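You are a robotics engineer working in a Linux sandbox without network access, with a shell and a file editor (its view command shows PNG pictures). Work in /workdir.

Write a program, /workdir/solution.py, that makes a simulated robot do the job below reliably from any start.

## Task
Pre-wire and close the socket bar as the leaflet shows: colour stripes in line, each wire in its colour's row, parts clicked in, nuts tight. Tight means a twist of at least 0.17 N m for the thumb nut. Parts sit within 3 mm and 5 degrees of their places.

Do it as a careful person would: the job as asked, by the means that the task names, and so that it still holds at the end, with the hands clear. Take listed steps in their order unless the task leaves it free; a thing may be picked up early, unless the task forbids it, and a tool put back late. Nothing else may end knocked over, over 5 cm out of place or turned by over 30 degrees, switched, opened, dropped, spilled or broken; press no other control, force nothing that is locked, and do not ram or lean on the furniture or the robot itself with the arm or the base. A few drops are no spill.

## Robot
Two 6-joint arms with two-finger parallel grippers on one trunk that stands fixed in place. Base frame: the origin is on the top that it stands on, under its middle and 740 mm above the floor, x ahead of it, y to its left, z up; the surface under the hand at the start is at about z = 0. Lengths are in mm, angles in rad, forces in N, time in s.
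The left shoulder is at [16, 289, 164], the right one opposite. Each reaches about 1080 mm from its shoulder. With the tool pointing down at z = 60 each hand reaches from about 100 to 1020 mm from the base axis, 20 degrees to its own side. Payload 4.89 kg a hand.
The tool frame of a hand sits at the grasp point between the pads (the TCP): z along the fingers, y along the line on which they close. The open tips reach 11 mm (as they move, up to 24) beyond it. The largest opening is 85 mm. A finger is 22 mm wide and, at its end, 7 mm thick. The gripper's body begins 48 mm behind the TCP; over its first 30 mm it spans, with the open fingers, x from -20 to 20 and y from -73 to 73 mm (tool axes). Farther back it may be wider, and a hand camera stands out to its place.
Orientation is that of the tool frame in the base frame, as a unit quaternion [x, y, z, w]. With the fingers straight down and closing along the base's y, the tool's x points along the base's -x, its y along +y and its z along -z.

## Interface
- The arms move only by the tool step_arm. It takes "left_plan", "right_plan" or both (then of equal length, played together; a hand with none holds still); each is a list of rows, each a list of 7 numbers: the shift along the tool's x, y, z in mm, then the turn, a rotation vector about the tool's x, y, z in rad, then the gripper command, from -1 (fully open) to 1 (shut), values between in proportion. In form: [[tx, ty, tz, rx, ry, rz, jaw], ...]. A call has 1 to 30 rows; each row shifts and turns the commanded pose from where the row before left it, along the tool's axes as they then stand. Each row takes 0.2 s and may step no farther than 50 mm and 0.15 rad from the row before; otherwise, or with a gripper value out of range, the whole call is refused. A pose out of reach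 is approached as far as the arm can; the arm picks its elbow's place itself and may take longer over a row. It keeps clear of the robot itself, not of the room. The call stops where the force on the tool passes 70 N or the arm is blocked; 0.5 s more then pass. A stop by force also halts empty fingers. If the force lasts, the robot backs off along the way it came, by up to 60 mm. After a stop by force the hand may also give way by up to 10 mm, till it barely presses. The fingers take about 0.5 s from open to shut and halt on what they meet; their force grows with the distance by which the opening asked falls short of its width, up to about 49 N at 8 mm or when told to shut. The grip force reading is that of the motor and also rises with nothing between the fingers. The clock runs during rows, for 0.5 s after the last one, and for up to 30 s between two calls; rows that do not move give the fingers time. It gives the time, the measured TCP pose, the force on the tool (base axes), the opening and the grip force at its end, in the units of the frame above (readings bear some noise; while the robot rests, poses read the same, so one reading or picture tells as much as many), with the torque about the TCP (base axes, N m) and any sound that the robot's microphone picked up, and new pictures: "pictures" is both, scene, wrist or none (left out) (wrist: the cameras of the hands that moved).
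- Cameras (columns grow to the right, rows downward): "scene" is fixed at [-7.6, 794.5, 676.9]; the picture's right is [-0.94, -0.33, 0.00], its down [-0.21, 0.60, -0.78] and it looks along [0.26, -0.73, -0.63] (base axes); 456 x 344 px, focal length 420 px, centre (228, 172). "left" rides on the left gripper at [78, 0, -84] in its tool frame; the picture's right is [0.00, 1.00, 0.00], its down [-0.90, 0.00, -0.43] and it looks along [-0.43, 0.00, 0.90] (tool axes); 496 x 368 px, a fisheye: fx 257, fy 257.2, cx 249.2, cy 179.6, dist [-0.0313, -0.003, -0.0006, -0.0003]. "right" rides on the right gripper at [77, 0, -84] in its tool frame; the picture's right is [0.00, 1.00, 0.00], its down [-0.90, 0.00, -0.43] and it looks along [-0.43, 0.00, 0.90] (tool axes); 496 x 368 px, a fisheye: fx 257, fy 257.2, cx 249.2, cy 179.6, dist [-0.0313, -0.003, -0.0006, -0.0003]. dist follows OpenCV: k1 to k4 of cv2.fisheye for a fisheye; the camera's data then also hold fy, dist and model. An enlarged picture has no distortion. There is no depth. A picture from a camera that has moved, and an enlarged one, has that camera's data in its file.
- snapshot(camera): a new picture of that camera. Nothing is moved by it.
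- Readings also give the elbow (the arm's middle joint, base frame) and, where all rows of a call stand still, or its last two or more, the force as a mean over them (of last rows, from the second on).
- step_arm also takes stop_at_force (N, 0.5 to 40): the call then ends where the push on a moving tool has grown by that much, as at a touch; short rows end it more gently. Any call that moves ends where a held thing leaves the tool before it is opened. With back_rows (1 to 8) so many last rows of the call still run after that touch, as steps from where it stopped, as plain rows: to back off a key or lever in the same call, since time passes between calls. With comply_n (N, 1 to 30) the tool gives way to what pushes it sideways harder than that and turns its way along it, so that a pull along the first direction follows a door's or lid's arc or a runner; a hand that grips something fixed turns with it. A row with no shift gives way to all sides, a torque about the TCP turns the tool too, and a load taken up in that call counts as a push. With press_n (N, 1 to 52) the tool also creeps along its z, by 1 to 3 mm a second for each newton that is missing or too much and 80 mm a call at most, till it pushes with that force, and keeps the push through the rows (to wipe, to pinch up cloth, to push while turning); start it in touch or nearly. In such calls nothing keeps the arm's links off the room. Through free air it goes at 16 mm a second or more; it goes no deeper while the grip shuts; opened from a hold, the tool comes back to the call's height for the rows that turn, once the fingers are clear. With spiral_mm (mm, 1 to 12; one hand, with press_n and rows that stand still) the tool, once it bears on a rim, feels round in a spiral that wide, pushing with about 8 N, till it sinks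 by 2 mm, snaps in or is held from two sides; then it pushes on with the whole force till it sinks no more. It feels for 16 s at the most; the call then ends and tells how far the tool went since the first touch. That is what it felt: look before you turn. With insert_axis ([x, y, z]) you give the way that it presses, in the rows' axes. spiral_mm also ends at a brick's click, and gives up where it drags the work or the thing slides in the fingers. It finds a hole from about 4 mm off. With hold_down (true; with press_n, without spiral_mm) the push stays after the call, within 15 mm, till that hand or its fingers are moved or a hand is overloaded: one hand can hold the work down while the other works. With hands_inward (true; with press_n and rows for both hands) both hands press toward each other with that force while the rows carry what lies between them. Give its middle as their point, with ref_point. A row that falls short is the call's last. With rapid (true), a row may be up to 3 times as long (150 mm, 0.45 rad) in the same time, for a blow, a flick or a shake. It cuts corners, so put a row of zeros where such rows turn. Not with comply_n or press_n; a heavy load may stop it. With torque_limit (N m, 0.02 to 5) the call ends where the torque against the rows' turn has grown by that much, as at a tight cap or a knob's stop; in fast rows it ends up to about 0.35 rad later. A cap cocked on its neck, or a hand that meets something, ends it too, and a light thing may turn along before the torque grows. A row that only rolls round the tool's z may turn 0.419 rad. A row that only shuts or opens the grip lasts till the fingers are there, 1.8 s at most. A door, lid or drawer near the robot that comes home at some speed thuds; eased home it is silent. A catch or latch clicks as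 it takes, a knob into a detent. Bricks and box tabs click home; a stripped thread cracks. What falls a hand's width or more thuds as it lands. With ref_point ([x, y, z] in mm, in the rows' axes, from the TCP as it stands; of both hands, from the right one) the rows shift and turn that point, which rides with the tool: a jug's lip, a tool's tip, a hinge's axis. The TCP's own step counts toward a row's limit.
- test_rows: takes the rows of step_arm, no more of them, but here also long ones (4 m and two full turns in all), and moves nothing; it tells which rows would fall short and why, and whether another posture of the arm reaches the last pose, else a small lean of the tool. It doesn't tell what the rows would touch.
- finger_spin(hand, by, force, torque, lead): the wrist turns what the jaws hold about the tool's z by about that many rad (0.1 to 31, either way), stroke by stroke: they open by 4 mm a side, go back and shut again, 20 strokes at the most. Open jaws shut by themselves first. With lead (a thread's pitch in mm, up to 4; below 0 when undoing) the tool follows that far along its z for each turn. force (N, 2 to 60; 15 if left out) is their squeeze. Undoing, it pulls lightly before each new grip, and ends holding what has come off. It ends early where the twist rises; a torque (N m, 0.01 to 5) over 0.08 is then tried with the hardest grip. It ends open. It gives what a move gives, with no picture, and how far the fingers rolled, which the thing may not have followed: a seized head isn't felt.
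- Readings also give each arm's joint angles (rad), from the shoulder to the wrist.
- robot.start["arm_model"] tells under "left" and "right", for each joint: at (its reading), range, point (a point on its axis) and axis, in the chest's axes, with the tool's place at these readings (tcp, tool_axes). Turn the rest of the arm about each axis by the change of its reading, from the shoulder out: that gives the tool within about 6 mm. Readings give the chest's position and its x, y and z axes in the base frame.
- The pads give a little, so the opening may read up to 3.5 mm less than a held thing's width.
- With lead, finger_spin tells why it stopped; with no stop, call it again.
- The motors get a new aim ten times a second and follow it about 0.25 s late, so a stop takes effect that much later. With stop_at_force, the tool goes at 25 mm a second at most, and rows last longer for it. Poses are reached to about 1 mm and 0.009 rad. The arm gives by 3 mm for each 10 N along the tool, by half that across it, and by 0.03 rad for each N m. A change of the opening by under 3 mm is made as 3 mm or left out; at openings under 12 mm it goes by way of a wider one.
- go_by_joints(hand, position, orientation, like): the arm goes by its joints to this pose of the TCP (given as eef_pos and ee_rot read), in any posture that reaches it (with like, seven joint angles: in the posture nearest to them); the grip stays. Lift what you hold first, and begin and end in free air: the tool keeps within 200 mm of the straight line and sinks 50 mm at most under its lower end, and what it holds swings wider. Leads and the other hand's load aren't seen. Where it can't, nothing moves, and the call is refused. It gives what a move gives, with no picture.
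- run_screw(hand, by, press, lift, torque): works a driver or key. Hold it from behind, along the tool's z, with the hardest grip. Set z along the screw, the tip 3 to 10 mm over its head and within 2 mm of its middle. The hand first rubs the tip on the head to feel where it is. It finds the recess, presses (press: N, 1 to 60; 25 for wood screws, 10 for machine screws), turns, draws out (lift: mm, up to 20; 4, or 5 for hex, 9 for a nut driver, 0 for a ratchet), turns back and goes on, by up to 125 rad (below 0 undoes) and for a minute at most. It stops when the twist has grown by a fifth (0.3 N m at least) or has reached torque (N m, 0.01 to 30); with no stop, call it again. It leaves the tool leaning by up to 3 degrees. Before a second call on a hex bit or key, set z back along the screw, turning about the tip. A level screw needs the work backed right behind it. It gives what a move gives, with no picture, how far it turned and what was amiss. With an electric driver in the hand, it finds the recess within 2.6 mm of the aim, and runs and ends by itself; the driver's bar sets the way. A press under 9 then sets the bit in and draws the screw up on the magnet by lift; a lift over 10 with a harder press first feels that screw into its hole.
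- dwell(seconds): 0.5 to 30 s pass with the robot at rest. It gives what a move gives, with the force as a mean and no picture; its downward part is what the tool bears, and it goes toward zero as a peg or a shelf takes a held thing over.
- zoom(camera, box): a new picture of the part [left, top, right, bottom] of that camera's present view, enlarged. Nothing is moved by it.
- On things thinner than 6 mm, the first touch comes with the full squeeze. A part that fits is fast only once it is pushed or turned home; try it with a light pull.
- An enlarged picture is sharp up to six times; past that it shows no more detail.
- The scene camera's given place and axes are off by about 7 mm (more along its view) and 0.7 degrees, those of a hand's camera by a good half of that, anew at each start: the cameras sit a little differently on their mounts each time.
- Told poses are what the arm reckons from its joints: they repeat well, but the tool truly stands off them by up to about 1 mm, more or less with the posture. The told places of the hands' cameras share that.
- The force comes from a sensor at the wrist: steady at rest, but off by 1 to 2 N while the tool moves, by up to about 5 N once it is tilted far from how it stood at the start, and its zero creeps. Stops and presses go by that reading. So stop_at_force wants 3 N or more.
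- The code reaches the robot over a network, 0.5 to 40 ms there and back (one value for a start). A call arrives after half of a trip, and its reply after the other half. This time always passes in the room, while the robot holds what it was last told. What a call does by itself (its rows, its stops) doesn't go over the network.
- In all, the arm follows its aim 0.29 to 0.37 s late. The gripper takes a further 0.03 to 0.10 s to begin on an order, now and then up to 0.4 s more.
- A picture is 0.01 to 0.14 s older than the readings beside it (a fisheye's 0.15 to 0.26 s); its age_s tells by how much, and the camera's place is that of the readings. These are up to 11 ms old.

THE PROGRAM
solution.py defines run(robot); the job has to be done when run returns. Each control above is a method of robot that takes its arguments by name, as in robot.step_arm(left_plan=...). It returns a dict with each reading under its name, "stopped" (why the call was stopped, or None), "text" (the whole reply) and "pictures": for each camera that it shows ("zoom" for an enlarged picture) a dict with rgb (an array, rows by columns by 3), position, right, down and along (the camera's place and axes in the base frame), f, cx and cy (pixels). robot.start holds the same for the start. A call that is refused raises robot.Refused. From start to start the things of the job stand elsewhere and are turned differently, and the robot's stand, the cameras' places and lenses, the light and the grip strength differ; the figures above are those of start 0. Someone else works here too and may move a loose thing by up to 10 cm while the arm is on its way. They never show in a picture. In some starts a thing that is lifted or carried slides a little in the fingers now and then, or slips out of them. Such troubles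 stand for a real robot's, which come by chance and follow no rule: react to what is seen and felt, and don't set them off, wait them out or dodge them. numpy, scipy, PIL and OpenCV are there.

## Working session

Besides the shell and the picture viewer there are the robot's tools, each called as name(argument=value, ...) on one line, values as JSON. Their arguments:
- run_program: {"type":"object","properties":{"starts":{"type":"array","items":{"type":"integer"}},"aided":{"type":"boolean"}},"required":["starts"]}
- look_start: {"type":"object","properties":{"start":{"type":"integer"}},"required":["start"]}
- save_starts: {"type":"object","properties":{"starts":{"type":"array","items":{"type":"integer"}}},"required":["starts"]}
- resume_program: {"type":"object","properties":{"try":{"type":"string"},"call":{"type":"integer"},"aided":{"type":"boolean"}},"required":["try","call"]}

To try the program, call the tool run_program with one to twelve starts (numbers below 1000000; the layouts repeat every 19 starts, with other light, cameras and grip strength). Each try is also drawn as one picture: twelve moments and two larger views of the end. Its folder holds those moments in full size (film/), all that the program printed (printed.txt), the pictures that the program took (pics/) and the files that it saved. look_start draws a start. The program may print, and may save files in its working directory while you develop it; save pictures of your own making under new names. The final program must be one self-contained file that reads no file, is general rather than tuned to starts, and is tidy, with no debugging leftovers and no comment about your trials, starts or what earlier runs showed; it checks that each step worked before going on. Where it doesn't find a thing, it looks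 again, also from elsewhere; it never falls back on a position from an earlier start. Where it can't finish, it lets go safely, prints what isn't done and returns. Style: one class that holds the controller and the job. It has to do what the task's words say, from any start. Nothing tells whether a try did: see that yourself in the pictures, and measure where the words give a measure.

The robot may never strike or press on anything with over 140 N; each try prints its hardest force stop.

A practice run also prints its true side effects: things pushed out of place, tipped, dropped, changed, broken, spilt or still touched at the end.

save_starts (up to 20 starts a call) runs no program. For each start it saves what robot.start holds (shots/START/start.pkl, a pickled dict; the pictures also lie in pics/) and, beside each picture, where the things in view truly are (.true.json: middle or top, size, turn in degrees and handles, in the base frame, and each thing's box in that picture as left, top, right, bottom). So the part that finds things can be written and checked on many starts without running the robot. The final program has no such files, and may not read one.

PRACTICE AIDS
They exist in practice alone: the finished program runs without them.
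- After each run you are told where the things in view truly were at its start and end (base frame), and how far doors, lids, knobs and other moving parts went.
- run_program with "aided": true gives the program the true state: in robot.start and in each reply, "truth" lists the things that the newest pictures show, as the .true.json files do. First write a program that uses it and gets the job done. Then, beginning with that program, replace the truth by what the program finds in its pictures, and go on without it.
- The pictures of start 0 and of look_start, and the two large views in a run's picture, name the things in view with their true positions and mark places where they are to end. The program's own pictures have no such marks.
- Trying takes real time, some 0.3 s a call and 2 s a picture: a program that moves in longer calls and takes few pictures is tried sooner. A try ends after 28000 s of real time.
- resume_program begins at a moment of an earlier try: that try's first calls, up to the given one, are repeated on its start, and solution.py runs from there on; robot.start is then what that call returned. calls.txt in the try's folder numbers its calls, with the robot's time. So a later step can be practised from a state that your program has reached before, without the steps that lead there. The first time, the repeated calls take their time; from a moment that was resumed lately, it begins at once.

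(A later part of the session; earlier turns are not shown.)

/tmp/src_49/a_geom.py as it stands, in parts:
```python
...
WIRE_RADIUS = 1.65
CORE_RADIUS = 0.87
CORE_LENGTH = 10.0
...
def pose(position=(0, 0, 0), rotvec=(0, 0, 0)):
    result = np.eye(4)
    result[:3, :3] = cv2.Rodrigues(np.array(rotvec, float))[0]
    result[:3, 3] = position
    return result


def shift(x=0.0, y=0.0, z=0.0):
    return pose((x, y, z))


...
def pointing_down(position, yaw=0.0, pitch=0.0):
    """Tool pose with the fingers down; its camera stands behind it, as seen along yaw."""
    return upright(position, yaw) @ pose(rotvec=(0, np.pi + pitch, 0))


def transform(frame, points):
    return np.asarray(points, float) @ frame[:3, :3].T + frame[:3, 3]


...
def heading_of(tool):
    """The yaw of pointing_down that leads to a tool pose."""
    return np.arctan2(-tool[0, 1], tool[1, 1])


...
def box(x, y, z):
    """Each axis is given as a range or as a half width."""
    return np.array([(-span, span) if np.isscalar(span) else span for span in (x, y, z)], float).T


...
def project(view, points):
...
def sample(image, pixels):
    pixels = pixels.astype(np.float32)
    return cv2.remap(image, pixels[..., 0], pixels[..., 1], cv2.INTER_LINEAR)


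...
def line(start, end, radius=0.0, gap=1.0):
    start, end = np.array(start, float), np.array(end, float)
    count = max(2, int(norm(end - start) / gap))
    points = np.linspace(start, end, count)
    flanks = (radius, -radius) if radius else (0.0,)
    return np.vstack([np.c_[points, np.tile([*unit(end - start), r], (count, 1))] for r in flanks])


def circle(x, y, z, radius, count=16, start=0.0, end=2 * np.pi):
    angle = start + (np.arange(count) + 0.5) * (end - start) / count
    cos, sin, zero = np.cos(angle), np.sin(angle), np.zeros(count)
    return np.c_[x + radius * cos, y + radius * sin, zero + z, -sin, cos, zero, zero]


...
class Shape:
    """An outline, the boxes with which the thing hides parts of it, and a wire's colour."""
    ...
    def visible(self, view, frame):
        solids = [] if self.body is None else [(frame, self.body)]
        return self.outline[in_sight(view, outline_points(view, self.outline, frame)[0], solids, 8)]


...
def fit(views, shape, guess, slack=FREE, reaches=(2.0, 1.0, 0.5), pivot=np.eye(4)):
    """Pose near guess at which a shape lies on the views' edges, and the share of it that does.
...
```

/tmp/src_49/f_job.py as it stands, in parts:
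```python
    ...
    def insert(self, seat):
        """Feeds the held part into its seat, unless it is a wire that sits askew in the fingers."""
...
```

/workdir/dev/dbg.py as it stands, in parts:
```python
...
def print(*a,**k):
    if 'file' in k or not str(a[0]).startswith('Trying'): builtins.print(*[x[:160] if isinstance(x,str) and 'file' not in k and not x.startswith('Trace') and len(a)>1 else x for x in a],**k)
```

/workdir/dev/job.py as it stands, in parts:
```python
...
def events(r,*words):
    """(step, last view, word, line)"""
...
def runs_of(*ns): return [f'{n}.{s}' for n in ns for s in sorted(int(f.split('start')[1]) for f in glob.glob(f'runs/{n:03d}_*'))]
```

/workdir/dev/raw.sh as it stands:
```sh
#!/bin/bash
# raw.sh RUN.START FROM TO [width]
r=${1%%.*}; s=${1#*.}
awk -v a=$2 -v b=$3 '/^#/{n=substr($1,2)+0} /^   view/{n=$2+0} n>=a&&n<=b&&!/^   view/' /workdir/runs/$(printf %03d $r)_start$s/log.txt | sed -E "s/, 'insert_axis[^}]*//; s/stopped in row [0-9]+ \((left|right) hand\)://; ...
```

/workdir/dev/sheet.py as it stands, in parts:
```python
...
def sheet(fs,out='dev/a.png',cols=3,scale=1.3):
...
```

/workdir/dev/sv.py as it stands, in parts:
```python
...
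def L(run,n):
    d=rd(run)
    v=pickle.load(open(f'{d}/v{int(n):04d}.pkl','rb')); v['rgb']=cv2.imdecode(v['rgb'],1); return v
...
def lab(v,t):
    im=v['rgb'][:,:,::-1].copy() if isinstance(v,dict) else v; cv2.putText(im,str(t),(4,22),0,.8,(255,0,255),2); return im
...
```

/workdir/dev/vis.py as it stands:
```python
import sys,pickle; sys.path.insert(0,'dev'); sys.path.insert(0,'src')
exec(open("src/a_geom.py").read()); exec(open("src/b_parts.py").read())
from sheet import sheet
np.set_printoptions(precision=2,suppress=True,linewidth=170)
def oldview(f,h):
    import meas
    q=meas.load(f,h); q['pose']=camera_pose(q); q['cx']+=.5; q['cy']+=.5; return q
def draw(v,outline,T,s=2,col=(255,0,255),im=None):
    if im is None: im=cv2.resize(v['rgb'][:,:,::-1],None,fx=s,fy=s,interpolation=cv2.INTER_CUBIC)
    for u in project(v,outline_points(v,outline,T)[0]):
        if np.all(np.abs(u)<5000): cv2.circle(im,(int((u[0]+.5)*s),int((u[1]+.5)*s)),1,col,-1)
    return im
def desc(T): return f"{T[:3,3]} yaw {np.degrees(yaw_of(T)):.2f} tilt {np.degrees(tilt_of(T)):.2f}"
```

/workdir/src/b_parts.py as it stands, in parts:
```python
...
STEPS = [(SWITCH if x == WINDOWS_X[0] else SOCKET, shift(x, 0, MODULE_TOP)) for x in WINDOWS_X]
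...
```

```bash
cd /workdir && f(){ sed -e "s/'insert_axis': \[[^]]*\]//" -e 's/the force on the tool changed by as much as was asked.*got/TOUCH/' -e 's/step //' ; }; grep -A75 "===== 17" runs/049_start209/log.txt | grep -v "view " | f | cut -c1-170 | sed -n 15,70p
```

```text
   guide [-0.14  0.33  0.  ] r[0. 0.] yaw -0.00 0.97
#514 784s l [298.9, 52.8, 142.8] y0.0 t0.2 F[-0.6, -0.5, 0.1] o18.8 g50.9  
   held [ 0.34 -0.37 -0.48] r[ 0.   -0.16] yaw -0.01 0.99
#516 786s l [300.2, 53.3, 134.2] y0.0 t0.4 F[0.2, -0.3, 0.3] o18.8 g50.6  
   entry [ 0.34 -0.18] [-0.25 -0.04 -0.1 ]
#517 787s l [300.0, 53.3, 120.9] y0.0 t0.4 F[0.3, -0.3, 0.5] o18.8 g50.9 {'stop_at_force': 11} 
   entry [ 0.14 -0.18] [-0.25 -0.04 -0.1 ]
#518 789s l [300.1, 53.4, 107.0] y-0.0 t0.5 F[-0.1, -0.1, 0.5] o18.8 g51.2 {'stop_at_force': 11} 
   entry [0.16 0.14] [ 0.44  0.19 -0.1 ]
#519 791s l [300.1, 53.4, 91.8] y0.5 t0.2 F[-1.2, 0.5, 6.7] o18.8 g50.9 {'stop_at_force': 11} 
   lowered 2.18 off [0.35 0.02]
#520 792s l [300.2, 53.3, 91.9] y0.5 t0.2 F[0.2, -0.7, 0.9] o18.8 g50.5  
#521 793s l [300.2, 53.3, 91.8] y0.5 t0.2 F[0.1, -0.4, 0.0] o27.5 g0.1  
#522 795s l [300.2, 53.6, 147.0] y0.5 t0.2 F[-0.3, 0.0, 0.2] o27.5 g0.0  
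   released 2.28 clicked False
#523 799s l [299.2, 53.0, 138.2] y-89.8 t0.2 F[0.0, -0.5, -0.2] o40.8 g0.1  
#524 800s l [299.0, 53.0, 106.1] y-89.8 t0.2 F[0.0, 0.0, 0.3] o40.8 g0.0  
#525 803s l [299.3, 53.4, 95.0] y-89.8 t0.5 F[-3.5, 0.7, 22.7] o42.0 g4.9  
#526 805s l [299.1, 53.2, 95.1] y-90.0 t0.5 F[-6.6, 3.5, 36.1] o40.5 g11.8  
#527 806s l [299.3, 53.2, 94.9] y-90.0 t0.6 F[-6.0, 4.3, 48.7] o40.8 g12.8  
   pressed 1.17 False
#528 807s l [299.3, 52.9, 96.0] y-90.0 t0.5 F[-1.0, 0.2, 3.2] o38.5 g0.6  
#529 808s l [299.1, 52.9, 95.0] y-90.0 t0.5 F[-0.3, -0.6, 0.1] o54.5 g0.1  
#530 810s l [299.1, 53.1, 149.2] y-90.0 t0.3 F[0.3, -0.2, -0.1] o54.5 g0.0  
   RETRY the cable bush is not home
#531 811s l [299.1, 53.0, 149.2] y-90.0 t0.3 F[0.7, 0.0, 0.0] o66.5 g0.0  
#532 812s l [299.1, 53.0, 149.2] y-90.0 t0.3 F[0.1, -0.1, -0.1] o66.5 g0.1  
   plan cable bush left last True cost 1.51 w 19 lean 0.01 0.0 roll 0 [-0.   0.  18.9] [84.   0.  51.6] r[0. 0.] yaw 0.00
#536 816s l [305.8, 46.8, 184.4] y-74.2 t0.3 F[0.2, 0.2, 0.1] o30.5 g0.1  
   inspect cable bush [299.86  53.08  74.49] r[0. 0.] yaw 90.75 0.93 d 0.7
   plan cable bush left last True cost 1.48 w 19 lean 0.0 0.0 roll 0 [-0.   0.  18.9] [84.   0.  51.6] r[0. 0.] yaw 0.00
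#540 820s l [299.5, 52.5, 139.3] y-89.7 t0.3 F[-0.2, -0.4, 0.5] o41.2 g0.0  
#541 822s l [299.6, 53.1, 105.5] y-90.2 t0.4 F[-0.2, -0.3, 0.1] o41.2 g0.0  
#542 825s l [299.1, 54.1, 94.7] y-90.2 t0.3 F[-3.0, 3.3, 23.4] o39.2 g5.5   heard: snap
   pressed 0.97 True
#543 826s l [299.0, 54.7, 94.6] y-90.2 t0.2 F[-0.1, -0.5, 0.6] o41.2 g0.1  stopped in row 1 (left hand): the held thing left the tool; the commanded pose is now the measu
#544 827s l [299.0, 54.7, 94.6] y-90.2 t0.2 F[0.2, -0.4, 0.8] o54.5 g0.1  
#545 829s l [299.0, 52.8, 148.8] y-90.2 t0.2 F[-0.4, 0.2, -0.1] o54.5 g0.0  
   SAVED at call 545
   ===== 18 thumb nut
   plan thumb nut left last True cost 1.01 w 24.8 lean 0.0 0.0 roll 0 [-0.   -0.   12.16] [-122.    0.   56.] r[0. 0.] yaw 180.00
#549 838s l [437.2, -354.1, 132.7] y16.4 t0.3 F[-0.4, -0.1, 0.3] o36.5 g0.1  
   inspect thumb nut [ 428.96 -361.2    24.45] r[0. 0.] yaw -103.11 0.99 d 1.43
   plan thumb nut left last True cost 0.97 w 24.8 lean 0.0 0.0 roll 0 [-0.   -0.   12.16] [-122.    0.   56.] r[0. 0.] yaw 180.00
#553 846s l [429.5, -361.4, 91.2] y-57.9 t0.4 F[-0.2, 0.2, 0.4] o36.5 g0.0  
   locate thumb nut [ 429.15 -361.09   23.58] r[0. 0.] yaw -103.11 0.93 d 0.9 misfit 0.07
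#555 848s l [429.2, -361.3, 65.5] y-58.0 t0.0 F[0.0, -0.2, 0.1] o36.5 g0.0  
#556 850s l [429.2, -361.0, 35.9] y-58.0 t0.0 F[0.3, -0.3, 0.7] o36.5 g0.0 {'stop_at_force': 10} 
#557 851s l [429.1, -361.0, 36.0] y-58.0 t0.0 F[0.3, -0.3, 1.2] o24.8 g51.2  
#558 852s l [428.9, -361.0, 91.3] y-58.0 t0.0 F[0.0, -0.2, -0.2] o24.8 g51.2  
#559 856s l [236.5, -160.3, 130.6] y-45.1 t0.2 F[0.2, -0.3, 0.4] o24.8 g50.9  
#561 859s l [306.7, -89.4, 130.9] y-45.2 t0.4 F[-0.2, -0.2, 0.3] o24.8 g50.9  
```

```bash
cd /workdir && dev/raw.sh 49.209 562 612 170
```

```text
 bar [-1.04 -0.5 -0.08] r[0. 0.] yaw -0.01 0.88
 guide [0.63 0.58 0. ] r[0. 0.] yaw -0.00 0.95
#563 l [299.4, -153.0, 131.1] y-45.0 t0.3 F[0.3, 0.5, -0.2] o24.8 g50.3 
 held [ 0.15 -0.28 -0.37] r[ 0.01 -0.02] yaw -0.00 0.92
#565 l [300.1, -153.3, 103.8] y-45.0 t0.3 F[-0.2, -0.2, 0.3] o24.8 g50.8 
 entry [0.35 0.1 ] [-0.11 -0.17 -0.05]
#566 l [299.2, -153.2, 95.6] y-45.1 t0.4 F[-1.5, -1.0, 0.8] o24.5 g51.2 sf11 FSTOP
 lowered 8.01 off [-0.51 0.24]
 held [-0.03 0. 0.22] r[0.01 0.04] yaw -0.00 0.94
#568 l [299.0, -151.6, 95.4] y-44.7 t0.5 F[0.9, 0.7, 0.7] o24.5 g50.9 SPIRAL SANK went [-0.5, 1.7, -0.1]
 spiral [-0.78 1.82 7.81] False [0.03, 0.02, 0.0]
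#569 l [299.0, -151.6, 95.4] y-44.7 t0.5 F[1.3, 1.8, 0.5] o24.5 g50.6 
#570 l [298.8, -151.9, 95.5] y-44.7 t0.5 F[-0.3, 0.3, 0.3] o33.2 g0.1 
#571 l [298.8, -151.5, 150.7] y-44.7 t0.5 F[0.0, -0.3, -0.1] o33.2 g0.0 
 released 7.89 clicked False
#572 l [299.3, -153.9, 128.2] y-54.7 t0.1 F[0.3, -0.3, 0.5] o36.5 g0.1 
#573 l [299.2, -153.8, 98.7] y-55.2 t0.0 F[-0.1, 0.0, 0.7] o36.5 g0.1 
#574 fing l [300.0, -152.9, 95.4] y154.9 t0.4 F[-0.2, -0.2, 0.2] o37.2 g0.0 {'by': 31, 'force': 15, 'torque': 0.25, 'lead': 1.0} fingers rolled: 18.326 strokes: 7
#575 fing l [299.4, -153.3, 92.3] y155.5 t0.7 F[0.1, -0.1, 0.4] o36.0 g0.1 {'by': 31, 'force': 15, 'torque': 0.25, 'lead': 1.0} fingers rolled: 15.708 strokes: 6
#576 fing l [299.8, -153.1, 91.4] y-65.1 t0.7 F[0.0, 0.2, 0.0] o36.0 g0.0 {'by': 31, 'force': 15, 'torque': 0.25, 'lead': 1.0} the twist at the wrist rose to the torque a
#577 l [299.7, -152.9, 146.1] y-65.1 t0.7 F[0.1, 0.0, -0.5] o36.0 g0.0 
 check [ 0.44 -0.22 0.95] r[0. 0.] yaw -0.00 0.92
 SAVED at call 578
 ===== 19 thumb nut
 plan thumb nut left last True cost 1.11 w 24.8 lean 0.0 0.0 roll 0 [ 0. -0. 12.16] [122. 0. 56.] r[0. 0.] yaw 45.00
#582 l [394.1, -114.9, 132.7] y-102.0 t0.2 F[-0.1, -0.1, 0.4] o36.0 g0.1 
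 inspect thumb nut [ 390.29 -105.01 24.24] r[0. 0.] yaw -162.73 0.97 d 1.67
 plan thumb nut left last True cost 1.09 w 24.8 lean 0.0 0.0 roll 0 [ 0. -0. 12.16] [122. 0. 56.] r[0. 0.] yaw 45.00
#586 l [390.3, -105.3, 91.0] y-27.7 t0.1 F[-0.2, 0.2, 0.4] o36.0 g0.0 
 locate thumb nut [ 390.15 -105.35 23.02] r[0. 0.] yaw -162.73 0.91 d 1.27 misfit 0.06
#588 l [390.3, -105.4, 65.1] y-27.7 t0.1 F[0.0, -0.5, 0.7] o36.0 g0.0 
#589 l [390.4, -105.4, 35.0] y-27.7 t0.1 F[0.1, -0.1, 0.5] o36.0 g0.1 sf10 
#590 l [390.4, -105.4, 35.0] y-27.7 t0.1 F[-0.1, -0.2, 0.3] o24.8 g51.2 
#591 l [390.1, -105.2, 90.7] y-27.7 t0.1 F[0.0, 0.2, 0.1] o24.8 g51.1 
#592 l [349.8, 130.0, 129.8] y-90.2 t0.3 F[0.2, -0.1, 0.1] o24.8 g51.0 
#594 l [249.9, 130.6, 129.8] y-90.2 t0.2 F[0.3, -0.2, 0.4] o24.8 g51.0 
 bar [-0.51 0.37 -0.15] r[0. 0.] yaw 0.00 0.95
 guide [ 0.05 -0.37 0. ] r[0. 0.] yaw -0.00 0.86
#596 l [299.5, 89.7, 130.1] y-89.8 t0.2 F[-0.4, 0.3, -0.2] o24.8 g51.0 
 held [ 0.34 -0.01 -0.73] r[ 0.02 -0.03] yaw 0.00 0.96
#598 l [299.7, 89.5, 103.0] y-89.8 t0.2 F[0.0, 0.3, 0.5] o24.8 g50.8 
 entry [0.14 0.07] [-0.05 -0. 0.06]
#599 l [300.0, 89.2, 100.9] y-89.8 t0.1 F[0.2, -0.2, 1.5] o24.8 g50.5 sf11 FSTOP
 lowered 13.96 off [ 0.46 -0.22]
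 held [ 0.16 0.22 -0.5 ] r[0.02 0.01] yaw 0.00 0.97
#601 l [299.6, 90.2, 94.7] y-89.8 t0.2 F[0.3, -1.2, 1.1] o24.8 g50.3 SPIRAL SANK went [-0.5, 1.1, -6.3]
 spiral [0.05 0.78 7.76] False [0.14, 0.03, -0.01]
#602 l [298.9, 89.6, 130.3] y-89.8 t0.4 F[0.1, 0.2, -0.4] o24.8 g50.9 
#603 l [249.4, 129.0, 127.8] y-90.0 t0.3 F[0.1, -0.2, -0.1] o24.8 g50.9 
#605 l [349.6, 129.6, 128.5] y-90.0 t0.5 F[-0.2, 0.2, -0.3] o24.8 g50.6 
 bar [ 2.86 -2.71 -0.17] r[0. 0.] yaw -0.00 0.83
 guide [-1.07 0.04 0. ] r[0. 0.] yaw 0.00 0.7
#607 l [302.3, 90.7, 127.6] y-89.5 t0.4 F[0.1, -0.4, 0.4] o24.8 g50.3 
 held [-0.22 0.14 -0.66] r[-0.01 0.05] yaw 0.00 0.68
#609 l [302.5, 90.6, 105.8] y-89.5 t0.4 F[-1.7, 0.1, 12.1] o24.8 g50.9 
 entry [ 0.13 -0.42] [ 0.09 -0. 0.26]
#610 l [302.8, 90.8, 104.2] y-89.6 t0.6 F[0.3, 0.0, 0.0] o24.0 g50.0 sf11 FSTOP
 lowered 18.32 off [ 0.42 -0.26]
 held [-0.37 0.06 -1.73] r[-0. 0.02] yaw 0.00 0.5
#612 l [303.7, 91.2, 97.9] y-89.6 t0.4 F[0.3, -0.8, 1.0] o24.0 g51.1 SPIRAL SANK went [0.7, 0.7, -6.2]
 spiral [ 1.34 0.17 12.02] False [0.02, -0.04, 0.0]
```

```bash
cd /workdir && cat > dev/y.py <<'EOF'
import sys,time; sys.path.insert(0,'dev')
from job import *
for r in runs_of(44,46,49):
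    out=[]; last=None
    for step,n,w,l in events(r,'held','lowered','spiral','released'):
        if step in (13,14,15):
            if step!=last: out.append(f'| {step}:'); last=step
            x=[float(v) for v in re.findall(r'-?\d+\.?\d*',l)]
            if w=='held': out.append(f'v{n} H({x[1]:.1f},{x[2]:.1f};{x[-1]:.2f})')
            if w=='lowered': out.append(f'L{x[0]:.1f}')
            if w=='spiral': out.append('S'+('+' if 'True' in l else '-'))
    print(r,*out[:22])
EOF
python3 dev/y.py
```

```text
44.1
44.2 | 13: v440 H(-0.1,0.8;1.00) L-0.3 | 14: v462 H(-0.0,0.7;1.00) L-0.9 | 15: v484 H(-0.1,-0.3;1.00) L8.3 S+
44.4 | 13: v396 H(-0.6,0.2;0.98) L1.2 | 14: v420 H(-0.2,1.4;1.00) L0.0 | 15: v442 H(-0.3,1.5;0.86) L-0.4
44.6 | 13: v416 H(0.2,-1.2;1.00) L9.9 S- v426 H(0.1,2.5;0.83) L5.3 S- | 14: v451 H(-0.2,-2.7;1.00) L10.8 S- v461 H(0.2,5.7;1.00) L4.6 S- v471 H(-0.0,3.7;1.00) L-0.8 S- v484 H(-0.7,-5.4;0.57) L-1.6 S-
44.7
44.9 | 13: v411 H(-0.7,-0.2;0.70) L7.2 S+ | 14: v435 H(-0.2,-1.5;1.00) L1.6 | 15: v457 H(-0.3,0.2;0.86) L0.2
44.10 | 13: v491 H(-0.3,0.3;0.98) L0.3 | 14: v513 H(-0.1,-0.1;1.00) L1.2 | 15: v535 H(-0.5,-0.2;0.86) L0.9
44.12 | 13: v417 H(-0.1,-0.7;1.00) L1.6 | 14: v439 H(0.2,1.3;0.79) L6.8 S+ | 15: v461 H(0.1,0.7;0.90) L0.4
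44.14 | 13: v411 H(-0.7,0.1;0.98) L1.0 | 14: v435 H(-1.4,0.1;0.69) L1.1 | 15: v457 H(-0.9,-5.7;0.84) L5.6
44.16 | 13: v425 H(-0.1,-0.5;1.00) L7.9 S- | 14: v448 H(0.3,0.3;0.83) L7.8 S- | 15: v471 H(0.1,-0.4;0.95) L0.8
44.17 | 13: v473 H(-0.3,0.6;1.00) L1.0 | 14: v497 H(0.3,-0.3;0.83) L9.1 S+ | 15: v519 H(-0.1,-0.1;0.90) L8.6 S+
44.18 | 13: v427 H(-0.7,0.7;0.77) L-0.1 | 14: v449 H(-0.1,2.1;0.98) L5.6 S+ | 15: v471 H(-0.3,0.2;0.92) L0.7
46.1 | 13: v439 H(-0.4,-0.6;0.99) L8.1 S+ | 14: v477 H(-0.2,0.3;0.99) L0.3 | 15: v501 H(0.1,-0.1;0.93) L7.9 S+
46.6 | 13: v397 H(-0.1,0.2;1.00) L8.3 S- | 14: v420 H(-0.3,-0.5;1.00) L9.4 S+ | 15: v442 H(-0.2,0.2;0.93) L1.4
46.7 | 13: v427 H(-0.3,-0.7;0.99) L8.7 S+ | 14: v449 H(-0.4,-0.1;1.00) L1.1 | 15: v471 H(-0.3,0.5;0.94) L0.7
46.10
46.16 | 13: v460 H(-0.3,-0.5;1.00) L8.2 S- | 14: v483 H(0.2,0.5;1.00) L8.0 S+ | 15: v505 H(0.1,-0.5;0.87) L1.8
49.200 | 13: v415 H(-0.2,-0.3;0.82) L0.5 | 14: v437 H(-0.1,1.5;1.00) L-0.4 | 15: v459 H(-0.2,0.1;0.89) L1.1
49.201 | 13: v394 H(-0.8,-6.0;0.80) L7.4 S- v401 H(0.0,-5.4;0.84) L12.1 S- v408 H(0.2,0.2;0.84) L11.0 S- v415 H(0.1,-0.1;0.87) L8.8 | 14: v436 H(-0.1,-0.2;0.93) L1.2 | 15: v458 H(-0.1,9.9;0.72) L-1.6 S- v468 H(-0.2,-0.9;0.59) L-0.4 S+
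49.202 | 13: v390 H(-0.6,-5.4;0.92) L6.7 S- v397 H(0.1,1.2;0.95) L11.2 S- | 14: v420 H(-0.9,0.3;1.00) L7.6 S+ | 15: v442 H(-0.5,-3.6;0.90) L4.5 S-
49.203 | 13: v406 H(-0.1,-0.1;0.98) L0.7 | 14: v428 H(0.1,1.3;0.90) L-0.2 | 15: v451 H(-0.3,-0.3;0.93) L0.8
49.204 | 13: v475 H(-0.1,0.1;0.98) L1.1 | 14: v499 H(-0.0,0.3;1.00) L0.3 | 15: v521 H(-0.1,1.6;0.89) L-0.0
49.205 | 13: v400 H(-0.9,0.8;0.96) L0.7 | 14: v422 H(-0.4,0.3;1.00) L1.2 | 15: v444 H(-0.8,0.2;0.91) L1.0
49.206 | 13: v410 H(-0.4,0.9;1.00) L-0.3 | 14: v432 H(-0.4,0.9;1.00) L0.2 | 15: v454 H(-0.3,-0.9;0.92) L1.1
49.207 | 13: v396 H(0.2,0.0;0.99) L1.5 | 14: v420 H(-0.8,2.0;1.00) L-1.0 | 15: v443 H(-0.3,-8.2;0.73) L8.2
49.208 | 13: v390 H(-0.1,-0.5;0.82) L1.2 | 14: v412 H(-0.0,-0.5;1.00) L8.8 S+ | 15: v434 H(-0.1,-3.7;0.93) L4.4 S- v444 H(-0.2,-1.6;0.71) L13.6 S- v451 H(0.2,-7.4;0.76) L18.7 S- v458 H(0.1,1.4;0.91) L12.2 S- v492 H(0.0,0.3;0.92)
49.209 | 13: v416 H(-0.2,-0.4;0.88) L0.9 | 14: v438 H(-0.4,1.3;1.00) L-0.4 | 15: v460 H(-0.8,0.8;1.00) L0.2
```

```bash
cd /workdir && cat dev/sv.py | head -30; cat > dev/y.py <<'EOF'
import sys,time; sys.path.insert(0,'dev')
from job import *
ims=[]
for r,n in (('49.201',394),('49.202',390),('49.202',442),('49.207',443),('49.208',434),('49.201',458),('44.14',457),('49.205',422)):
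    v=L(r,n); ims.append(v['rgb'][:,:,::-1].copy())
print(ims[0].shape)
sheet([im[:,110:-110] for im in ims],cols=4,scale=1.2)
EOF
python3 dev/y.py
```

```text
import sys; sys.path.insert(0,'dev')
from vis import *
import glob
def rd(run):
    a=str(run).split('.'); return sorted(glob.glob(f'runs/{int(a[0]):03d}_start'+(a[1] if len(a)>1 else '*')))[0]
def L(run,n):
    d=rd(run)
    v=pickle.load(open(f'{d}/v{int(n):04d}.pkl','rb')); v['rgb']=cv2.imdecode(v['rgb'],1); return v
def nums(run): return sorted(int(f[-8:-4]) for f in glob.glob(rd(run)+'/v[0-9]*.pkl'))
def lab(v,t):
    im=v['rgb'][:,:,::-1].copy() if isinstance(v,dict) else v; cv2.putText(im,str(t),(4,22),0,.8,(255,0,255),2); return im
if __name__=='__main__':
    run,cols,scale=sys.argv[1],int(sys.argv[2]),float(sys.argv[3]); ns=[]
    for a in sys.argv[4:] or ['0-9999']:
        lo,hi=(a.split('-')*2)[:2]; ns+=[n for n in nums(run) if int(lo)<=n<=int(hi)]
    sheet([lab(L(run,n),n) for n in ns],cols=cols,scale=scale)
def gridded(v,plane,half,cell=.08,tick=5):
    im,g=rectify(v,plane,half,cell); im=im[::-1,:,::-1].astype(np.uint8).copy(); H=im.shape[0]
    for x in np.arange(-(half[0]//tick)*tick,half[0]+.1,tick):
        for y in np.arange(-(half[1]//tick)*tick,half[1]+.1,tick):
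            cv2.drawMarker(im,(int(round((x+half[0])/cell)),H-1-int(round((y+half[1])/cell))),(255,0,255) if x or y else (0,255,255),0,7)
    return im
(496, 496, 3)
```

View /workdir/dev/a.png

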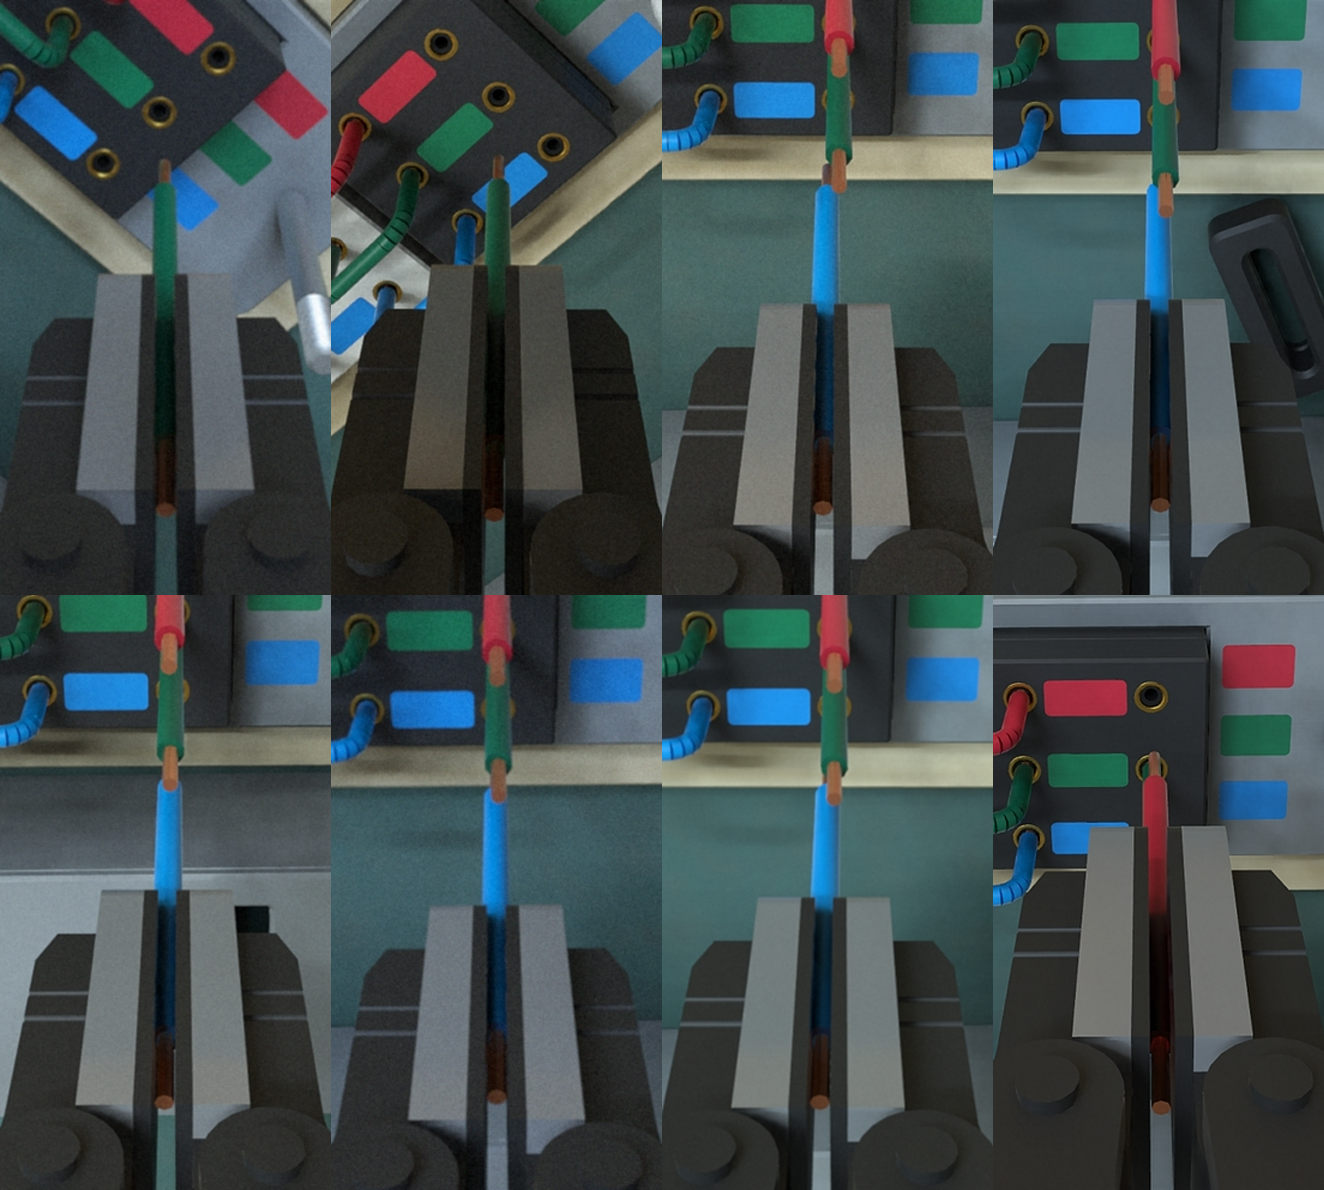

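```bash
cd /workdir && cat > dev/tl.py <<'EOF'
import sys,time; sys.path.insert(0,'dev')
from job import *
def cases(*ns):
    for r in runs_of(*ns):
        last=None; cur=None
        for step,n,w,l in events(r,'held','lowered'):
            if step in (13,14,15):
                x=[float(v) for v in re.findall(r'-?\d+\.?\d*',l)]
                if w=='held' and step!=last: cur=(r,step,n,x); last=step
                if w=='lowered' and cur: yield (*cur,x[0]); cur=None
def shape(colour,top=40,low=30,gap=2.):
    return Shape(np.vstack([line((0, 0, CORE_LENGTH + 1.5), (0, 0, 64), WIRE_RADIUS,gap),circle(0, 0, CORE_LENGTH, WIRE_RADIUS, low),circle(0,0,75,CORE_RADIUS,top)]),np.array([box(1.1, 1.1, (CORE_LENGTH, 16))]),colour)
if __name__=='__main__':
  ims=[]
  for r,step,n,x,low in cases(44,46,49):
    v=L(r,n); k=STEPS[step][0]; R=v['tool']@pose(rotvec=(0,np.pi,0)); R[:3,3]=v['point']; guess=R@shift(z=-35)
    pads = pointing_down(transform(v["tool"], (0, 0, 18)), heading_of(v["tool"])); S=shape(k.shade)
    res=[fit([v],S,shift(z=-s)@guess,(0.4,.5,2.5,.005,.02,.01),(1.8,1.,.6),inv(shift(z=-s)@guess)@pads) for s in (0,3,6,9,12,-3,-6)]
    d=lambda F:(inv(v['tool'])@F)[:3,3]-(inv(v['tool'])@guess)[:3,3]
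    F,sh=res[0]; oth=max([(s,d(G)[2]) for G,s in res if abs(d(G)[2]-d(F)[2])>1.5])
    print(r,step,f'old {x[2]:.1f} L{low:.1f} new',d(F).round(1),f'{sh:.2f} other {oth[0]:.2f} at {oth[1]:.1f}',end='  |' if step<15 else '\n')
    if sh<oth[0]+.1: ims.append(lab(draw(v,S.visible(v,F),F,s=1)[100:,170:-170].copy(),r))
  if ims: sheet(ims[:16],cols=8,scale=1.2)
EOF
python3 dev/tl.py
```

```text
44.2 13 old 0.8 L-0.3 new [0.1 0.1 0.6] 0.97 other 0.82 at -0.9  |44.2 14 old 0.7 L-0.9 new [0.1 0.  0. ] 0.89 other 0.90 at 12.2  |44.2 15 old -0.3 L8.3 new [ 0.4 -0.1 -0.4] 0.87 other 0.86 at 2.6
44.4 13 old 0.2 L1.2 new [-0.6 -0.7  1.1] 0.95 other 0.92 at 2.7  |44.4 14 old 1.4 L0.0 new [ 0.5 -0.2  1.1] 0.89 other 0.88 at 10.3  |44.4 15 old 1.5 L-0.4 new [ 1.  -0.2  0.1] 0.73 other 0.82 at 3.0
44.6 13 old -1.2 L9.9 new [-0.3  0.2 -1. ] 0.95 other 0.92 at 8.8  |44.6 14 old -2.7 L10.8 new [-0.6 -0.2 -2.6] 0.88 other 0.91 at -4.3  |44.9 13 old -0.2 L7.2 new [-0.2 -0.3 -0.6] 0.67 other 0.79 at 2.0  |44.9 14 old -1.5 L1.6 new [-0.3 -0.1 -1.5] 0.95 other 0.98 at 9.4  |44.9 15 old 0.2 L0.2 new [-0.2 -0.3  0.3] 0.92 other 0.86 at 1.9
44.10 13 old 0.3 L0.3 new [ 0.  -0.2  0.3] 0.98 other 0.90 at 2.1  |44.10 14 old -0.1 L1.2 new [ 0.  -0.  -0.2] 0.89 other 0.97 at 11.2  |44.10 15 old -0.2 L0.9 new [-0.1 -0.6  0.1] 0.86 other 0.83 at -5.7
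44.12 13 old -0.7 L1.6 new [-0.6 -0.   0.2] 0.98 other 0.97 at -1.3  |44.12 14 old 1.3 L6.8 new [0.2 0.  1.1] 0.78 other 0.89 at 10.4  |44.12 15 old 0.7 L0.4 new [-0.1  0.   1.1] 0.90 other 0.90 at -3.5
44.14 13 old 0.1 L1.0 new [-0.1 -0.5  0.3] 0.91 other 0.85 at -5.4  |44.14 14 old 0.1 L1.1 new [ 0.  -0.7 -0.2] 0.57 other 0.73 at 11.3  |44.14 15 old -5.7 L5.6 new [-0.3 -0.8  0.1] 0.76 other 0.72 at 9.2
44.16 13 old -0.5 L7.9 new [-0.5  0.   0.1] 0.98 other 0.81 at -5.7  |44.16 14 old 0.3 L7.8 new [0.2 0.3 0.2] 0.86 other 0.89 at 7.3  |44.16 15 old -0.4 L0.8 new [-0.3  0.1  0.1] 0.96 other 0.91 at 5.9
44.17 13 old 0.6 L1.0 new [ 0.3 -0.4  0.2] 0.98 other 0.83 at -5.8  |44.17 14 old -0.3 L9.1 new [ 0.1 -0.3 -0.5] 0.88 other 0.91 at 6.6  |44.17 15 old -0.1 L8.6 new [ 0.2 -0.1 -0.3] 0.79 other 0.87 at 6.7
44.18 13 old 0.7 L-0.1 new [-0.3 -0.5  1.6] 0.92 other 0.87 at -5.3  |44.18 14 old 2.1 L5.6 new [ 0.6 -0.2  1.9] 0.88 other 0.80 at 5.2  |44.18 15 old 0.2 L0.7 new [ 0.3 -0.3  0. ] 0.85 other 0.88 at 1.8
46.1 13 old -0.6 L8.1 new [ 0.2 -0.2  0.2] 0.70 other 0.90 at 5.1  |46.1 14 old 0.3 L0.3 new [ 0.4 -0.3  1.4] 0.65 other 0.88 at 11.6  |46.1 15 old -0.1 L7.9 new [0.2 0.1 0.6] 0.95 other 0.91 at 9.4
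46.6 13 old 0.2 L8.3 new [-0.5 -0.1  1. ] 0.98 other 0.97 at -0.7  |46.6 14 old -0.5 L9.4 new [ 0.  -0.3 -0.6] 0.88 other 0.98 at 5.9  |46.6 15 old 0.2 L1.4 new [ 0.4 -0.1  0.1] 0.84 other 0.90 at 12.6
46.7 13 old -0.7 L8.7 new [-0.3 -0.5 -0.4] 0.91 other 0.87 at -5.0  |46.7 14 old -0.1 L1.1 new [ 0.2 -0.5 -0. ] 0.92 other 0.91 at 11.4  |46.7 15 old 0.5 L0.7 new [ 0.6 -0.4 -0.1] 0.80 other 0.87 at 11.7
46.16 13 old -0.5 L8.2 new [-0.4 -0.2 -0. ] 0.97 other 0.89 at 2.6  |46.16 14 old 0.5 L8.0 new [0.3 0.2 0.5] 0.92 other 0.81 at 7.0  |46.16 15 old -0.5 L1.8 new [-0.8  0.1  0.5] 0.90 other 0.88 at -5.1
49.200 13 old -0.3 L0.5 new [-0.  -0.2 -0.3] 0.95 other 0.90 at -6.5  |49.200 14 old 1.5 L-0.4 new [ 0.4 -0.1  0.9] 0.89 other 0.90 at 11.2  |49.200 15 old 0.1 L1.1 new [ 0.3 -0.2 -0.2] 0.86 other 0.87 at -2.5
49.201 13 old -6.0 L7.4 new [-0.  -0.6  0.8] 0.83 other 0.76 at 12.4  |49.201 14 old -0.2 L1.2 new [ 0.1 -0.1 -0.3] 0.89 other 0.81 at 7.1  |49.201 15 old 9.9 L-1.6 new [ 0.2 -0.1  0.7] 0.78 other 0.94 at 9.6
49.202 13 old -5.4 L6.7 new [-0.5  0.   0.7] 0.97 other 0.89 at -5.7  |49.202 14 old 0.3 L7.6 new [-0.  -0.6  0.3] 0.94 other 0.85 at 9.6  |49.202 15 old -3.6 L4.5 new [ 0.  -0.4  0.6] 0.87 other 0.90 at -5.3
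49.203 13 old -0.1 L0.7 new [-0.7 -0.2  0.7] 1.00 other 0.97 at -1.1  |49.203 14 old 1.3 L-0.2 new [0.4 0.1 1. ] 0.87 other 0.93 at 7.7  |49.203 15 old -0.3 L0.8 new [ 0.  -0.3 -0.1] 0.93 other 0.91 at 8.7
49.204 13 old 0.1 L1.1 new [-0.3 -0.3  0.6] 0.97 other 0.87 at -5.9  |49.204 14 old 0.3 L0.3 new [ 0.2 -0.   0.2] 0.94 other 0.92 at 11.3  |49.204 15 old 1.6 L-0.0 new [ 0.7 -0.1 -0.1] 0.80 other 0.92 at 6.2
49.205 13 old 0.8 L0.7 new [ 0.1 -0.7  0.6] 0.84 other 0.89 at -1.2  |49.205 14 old 0.3 L1.2 new [ 0.1 -0.3  0.2] 0.92 other 0.92 at 7.1  |49.205 15 old 0.2 L1.0 new [-0.1 -0.7  0.5] 0.84 other 0.91 at -4.7
49.206 13 old 0.9 L-0.3 new [ 0.3 -0.4  0.6] 0.97 other 0.79 at -5.6  |49.206 14 old 0.9 L0.2 new [ 0.3 -0.5  0.7] 0.93 other 0.91 at 7.5  |49.206 15 old -0.9 L1.1 new [-0.3 -0.2 -0. ] 0.92 other 0.91 at 9.4
49.207 13 old 0.0 L1.5 new [-0.1 -0.2  0.1] 0.96 other 0.94 at 2.7  |49.207 14 old 2.0 L-1.0 new [ 0.5 -0.6  1.5] 0.94 other 0.78 at -2.2  |49.207 15 old -8.2 L8.2 new [ 0.1 -0.2 -0.2] 0.64 other 0.75 at -2.1
49.208 13 old -0.5 L1.2 new [-0.2 -0.1 -0.3] 0.70 other 0.81 at 1.2  |49.208 14 old -0.5 L8.8 new [ 0.1 -0.1 -0.5] 0.87 other 0.79 at 7.0  |49.208 15 old -3.7 L4.4 new [ 0.2 -0.2  0.4] 0.91 other 0.87 at 10.7
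49.209 13 old -0.4 L0.9 new [-0.1 -0.3 -0.3] 0.95 other 0.92 at 2.4  |49.209 14 old 1.3 L-0.4 new [ 0.4 -0.3  1. ] 0.91 other 0.94 at 7.1  |49.209 15 old 0.8 L0.2 new [ 0.5 -0.6  0.1] 0.76 other 0.82 at 3.1
```

```bash
cd /workdir && cat > dev/y.py <<'EOF'
import sys,time; sys.path.insert(0,'dev')
from tl import *
ims=[]
for r,step,n,x,low in cases(44,46,49):
    v=L(r,n); k=STEPS[step][0]; R=v['tool']@pose(rotvec=(0,np.pi,0)); R[:3,3]=v['point']; guess=R@shift(z=-35)
    zs=np.arange(-12,92,.12); ys=np.arange(-2.6,2.61,.25)
    P=np.stack(np.meshgrid(ys,zs),-1); P=np.dstack([0*P[...,0],P])
    ims.append(sample(v['rgb'],project(v,transform(guess,P)))[::-1,:,::-1])
im=np.hstack(ims); cv2.imwrite('dev/a.png',(255*(im/255)**.7).astype(np.uint8)); print(im.shape)
EOF
python3 dev/y.py
```

```text
(867, 1491, 3)
```

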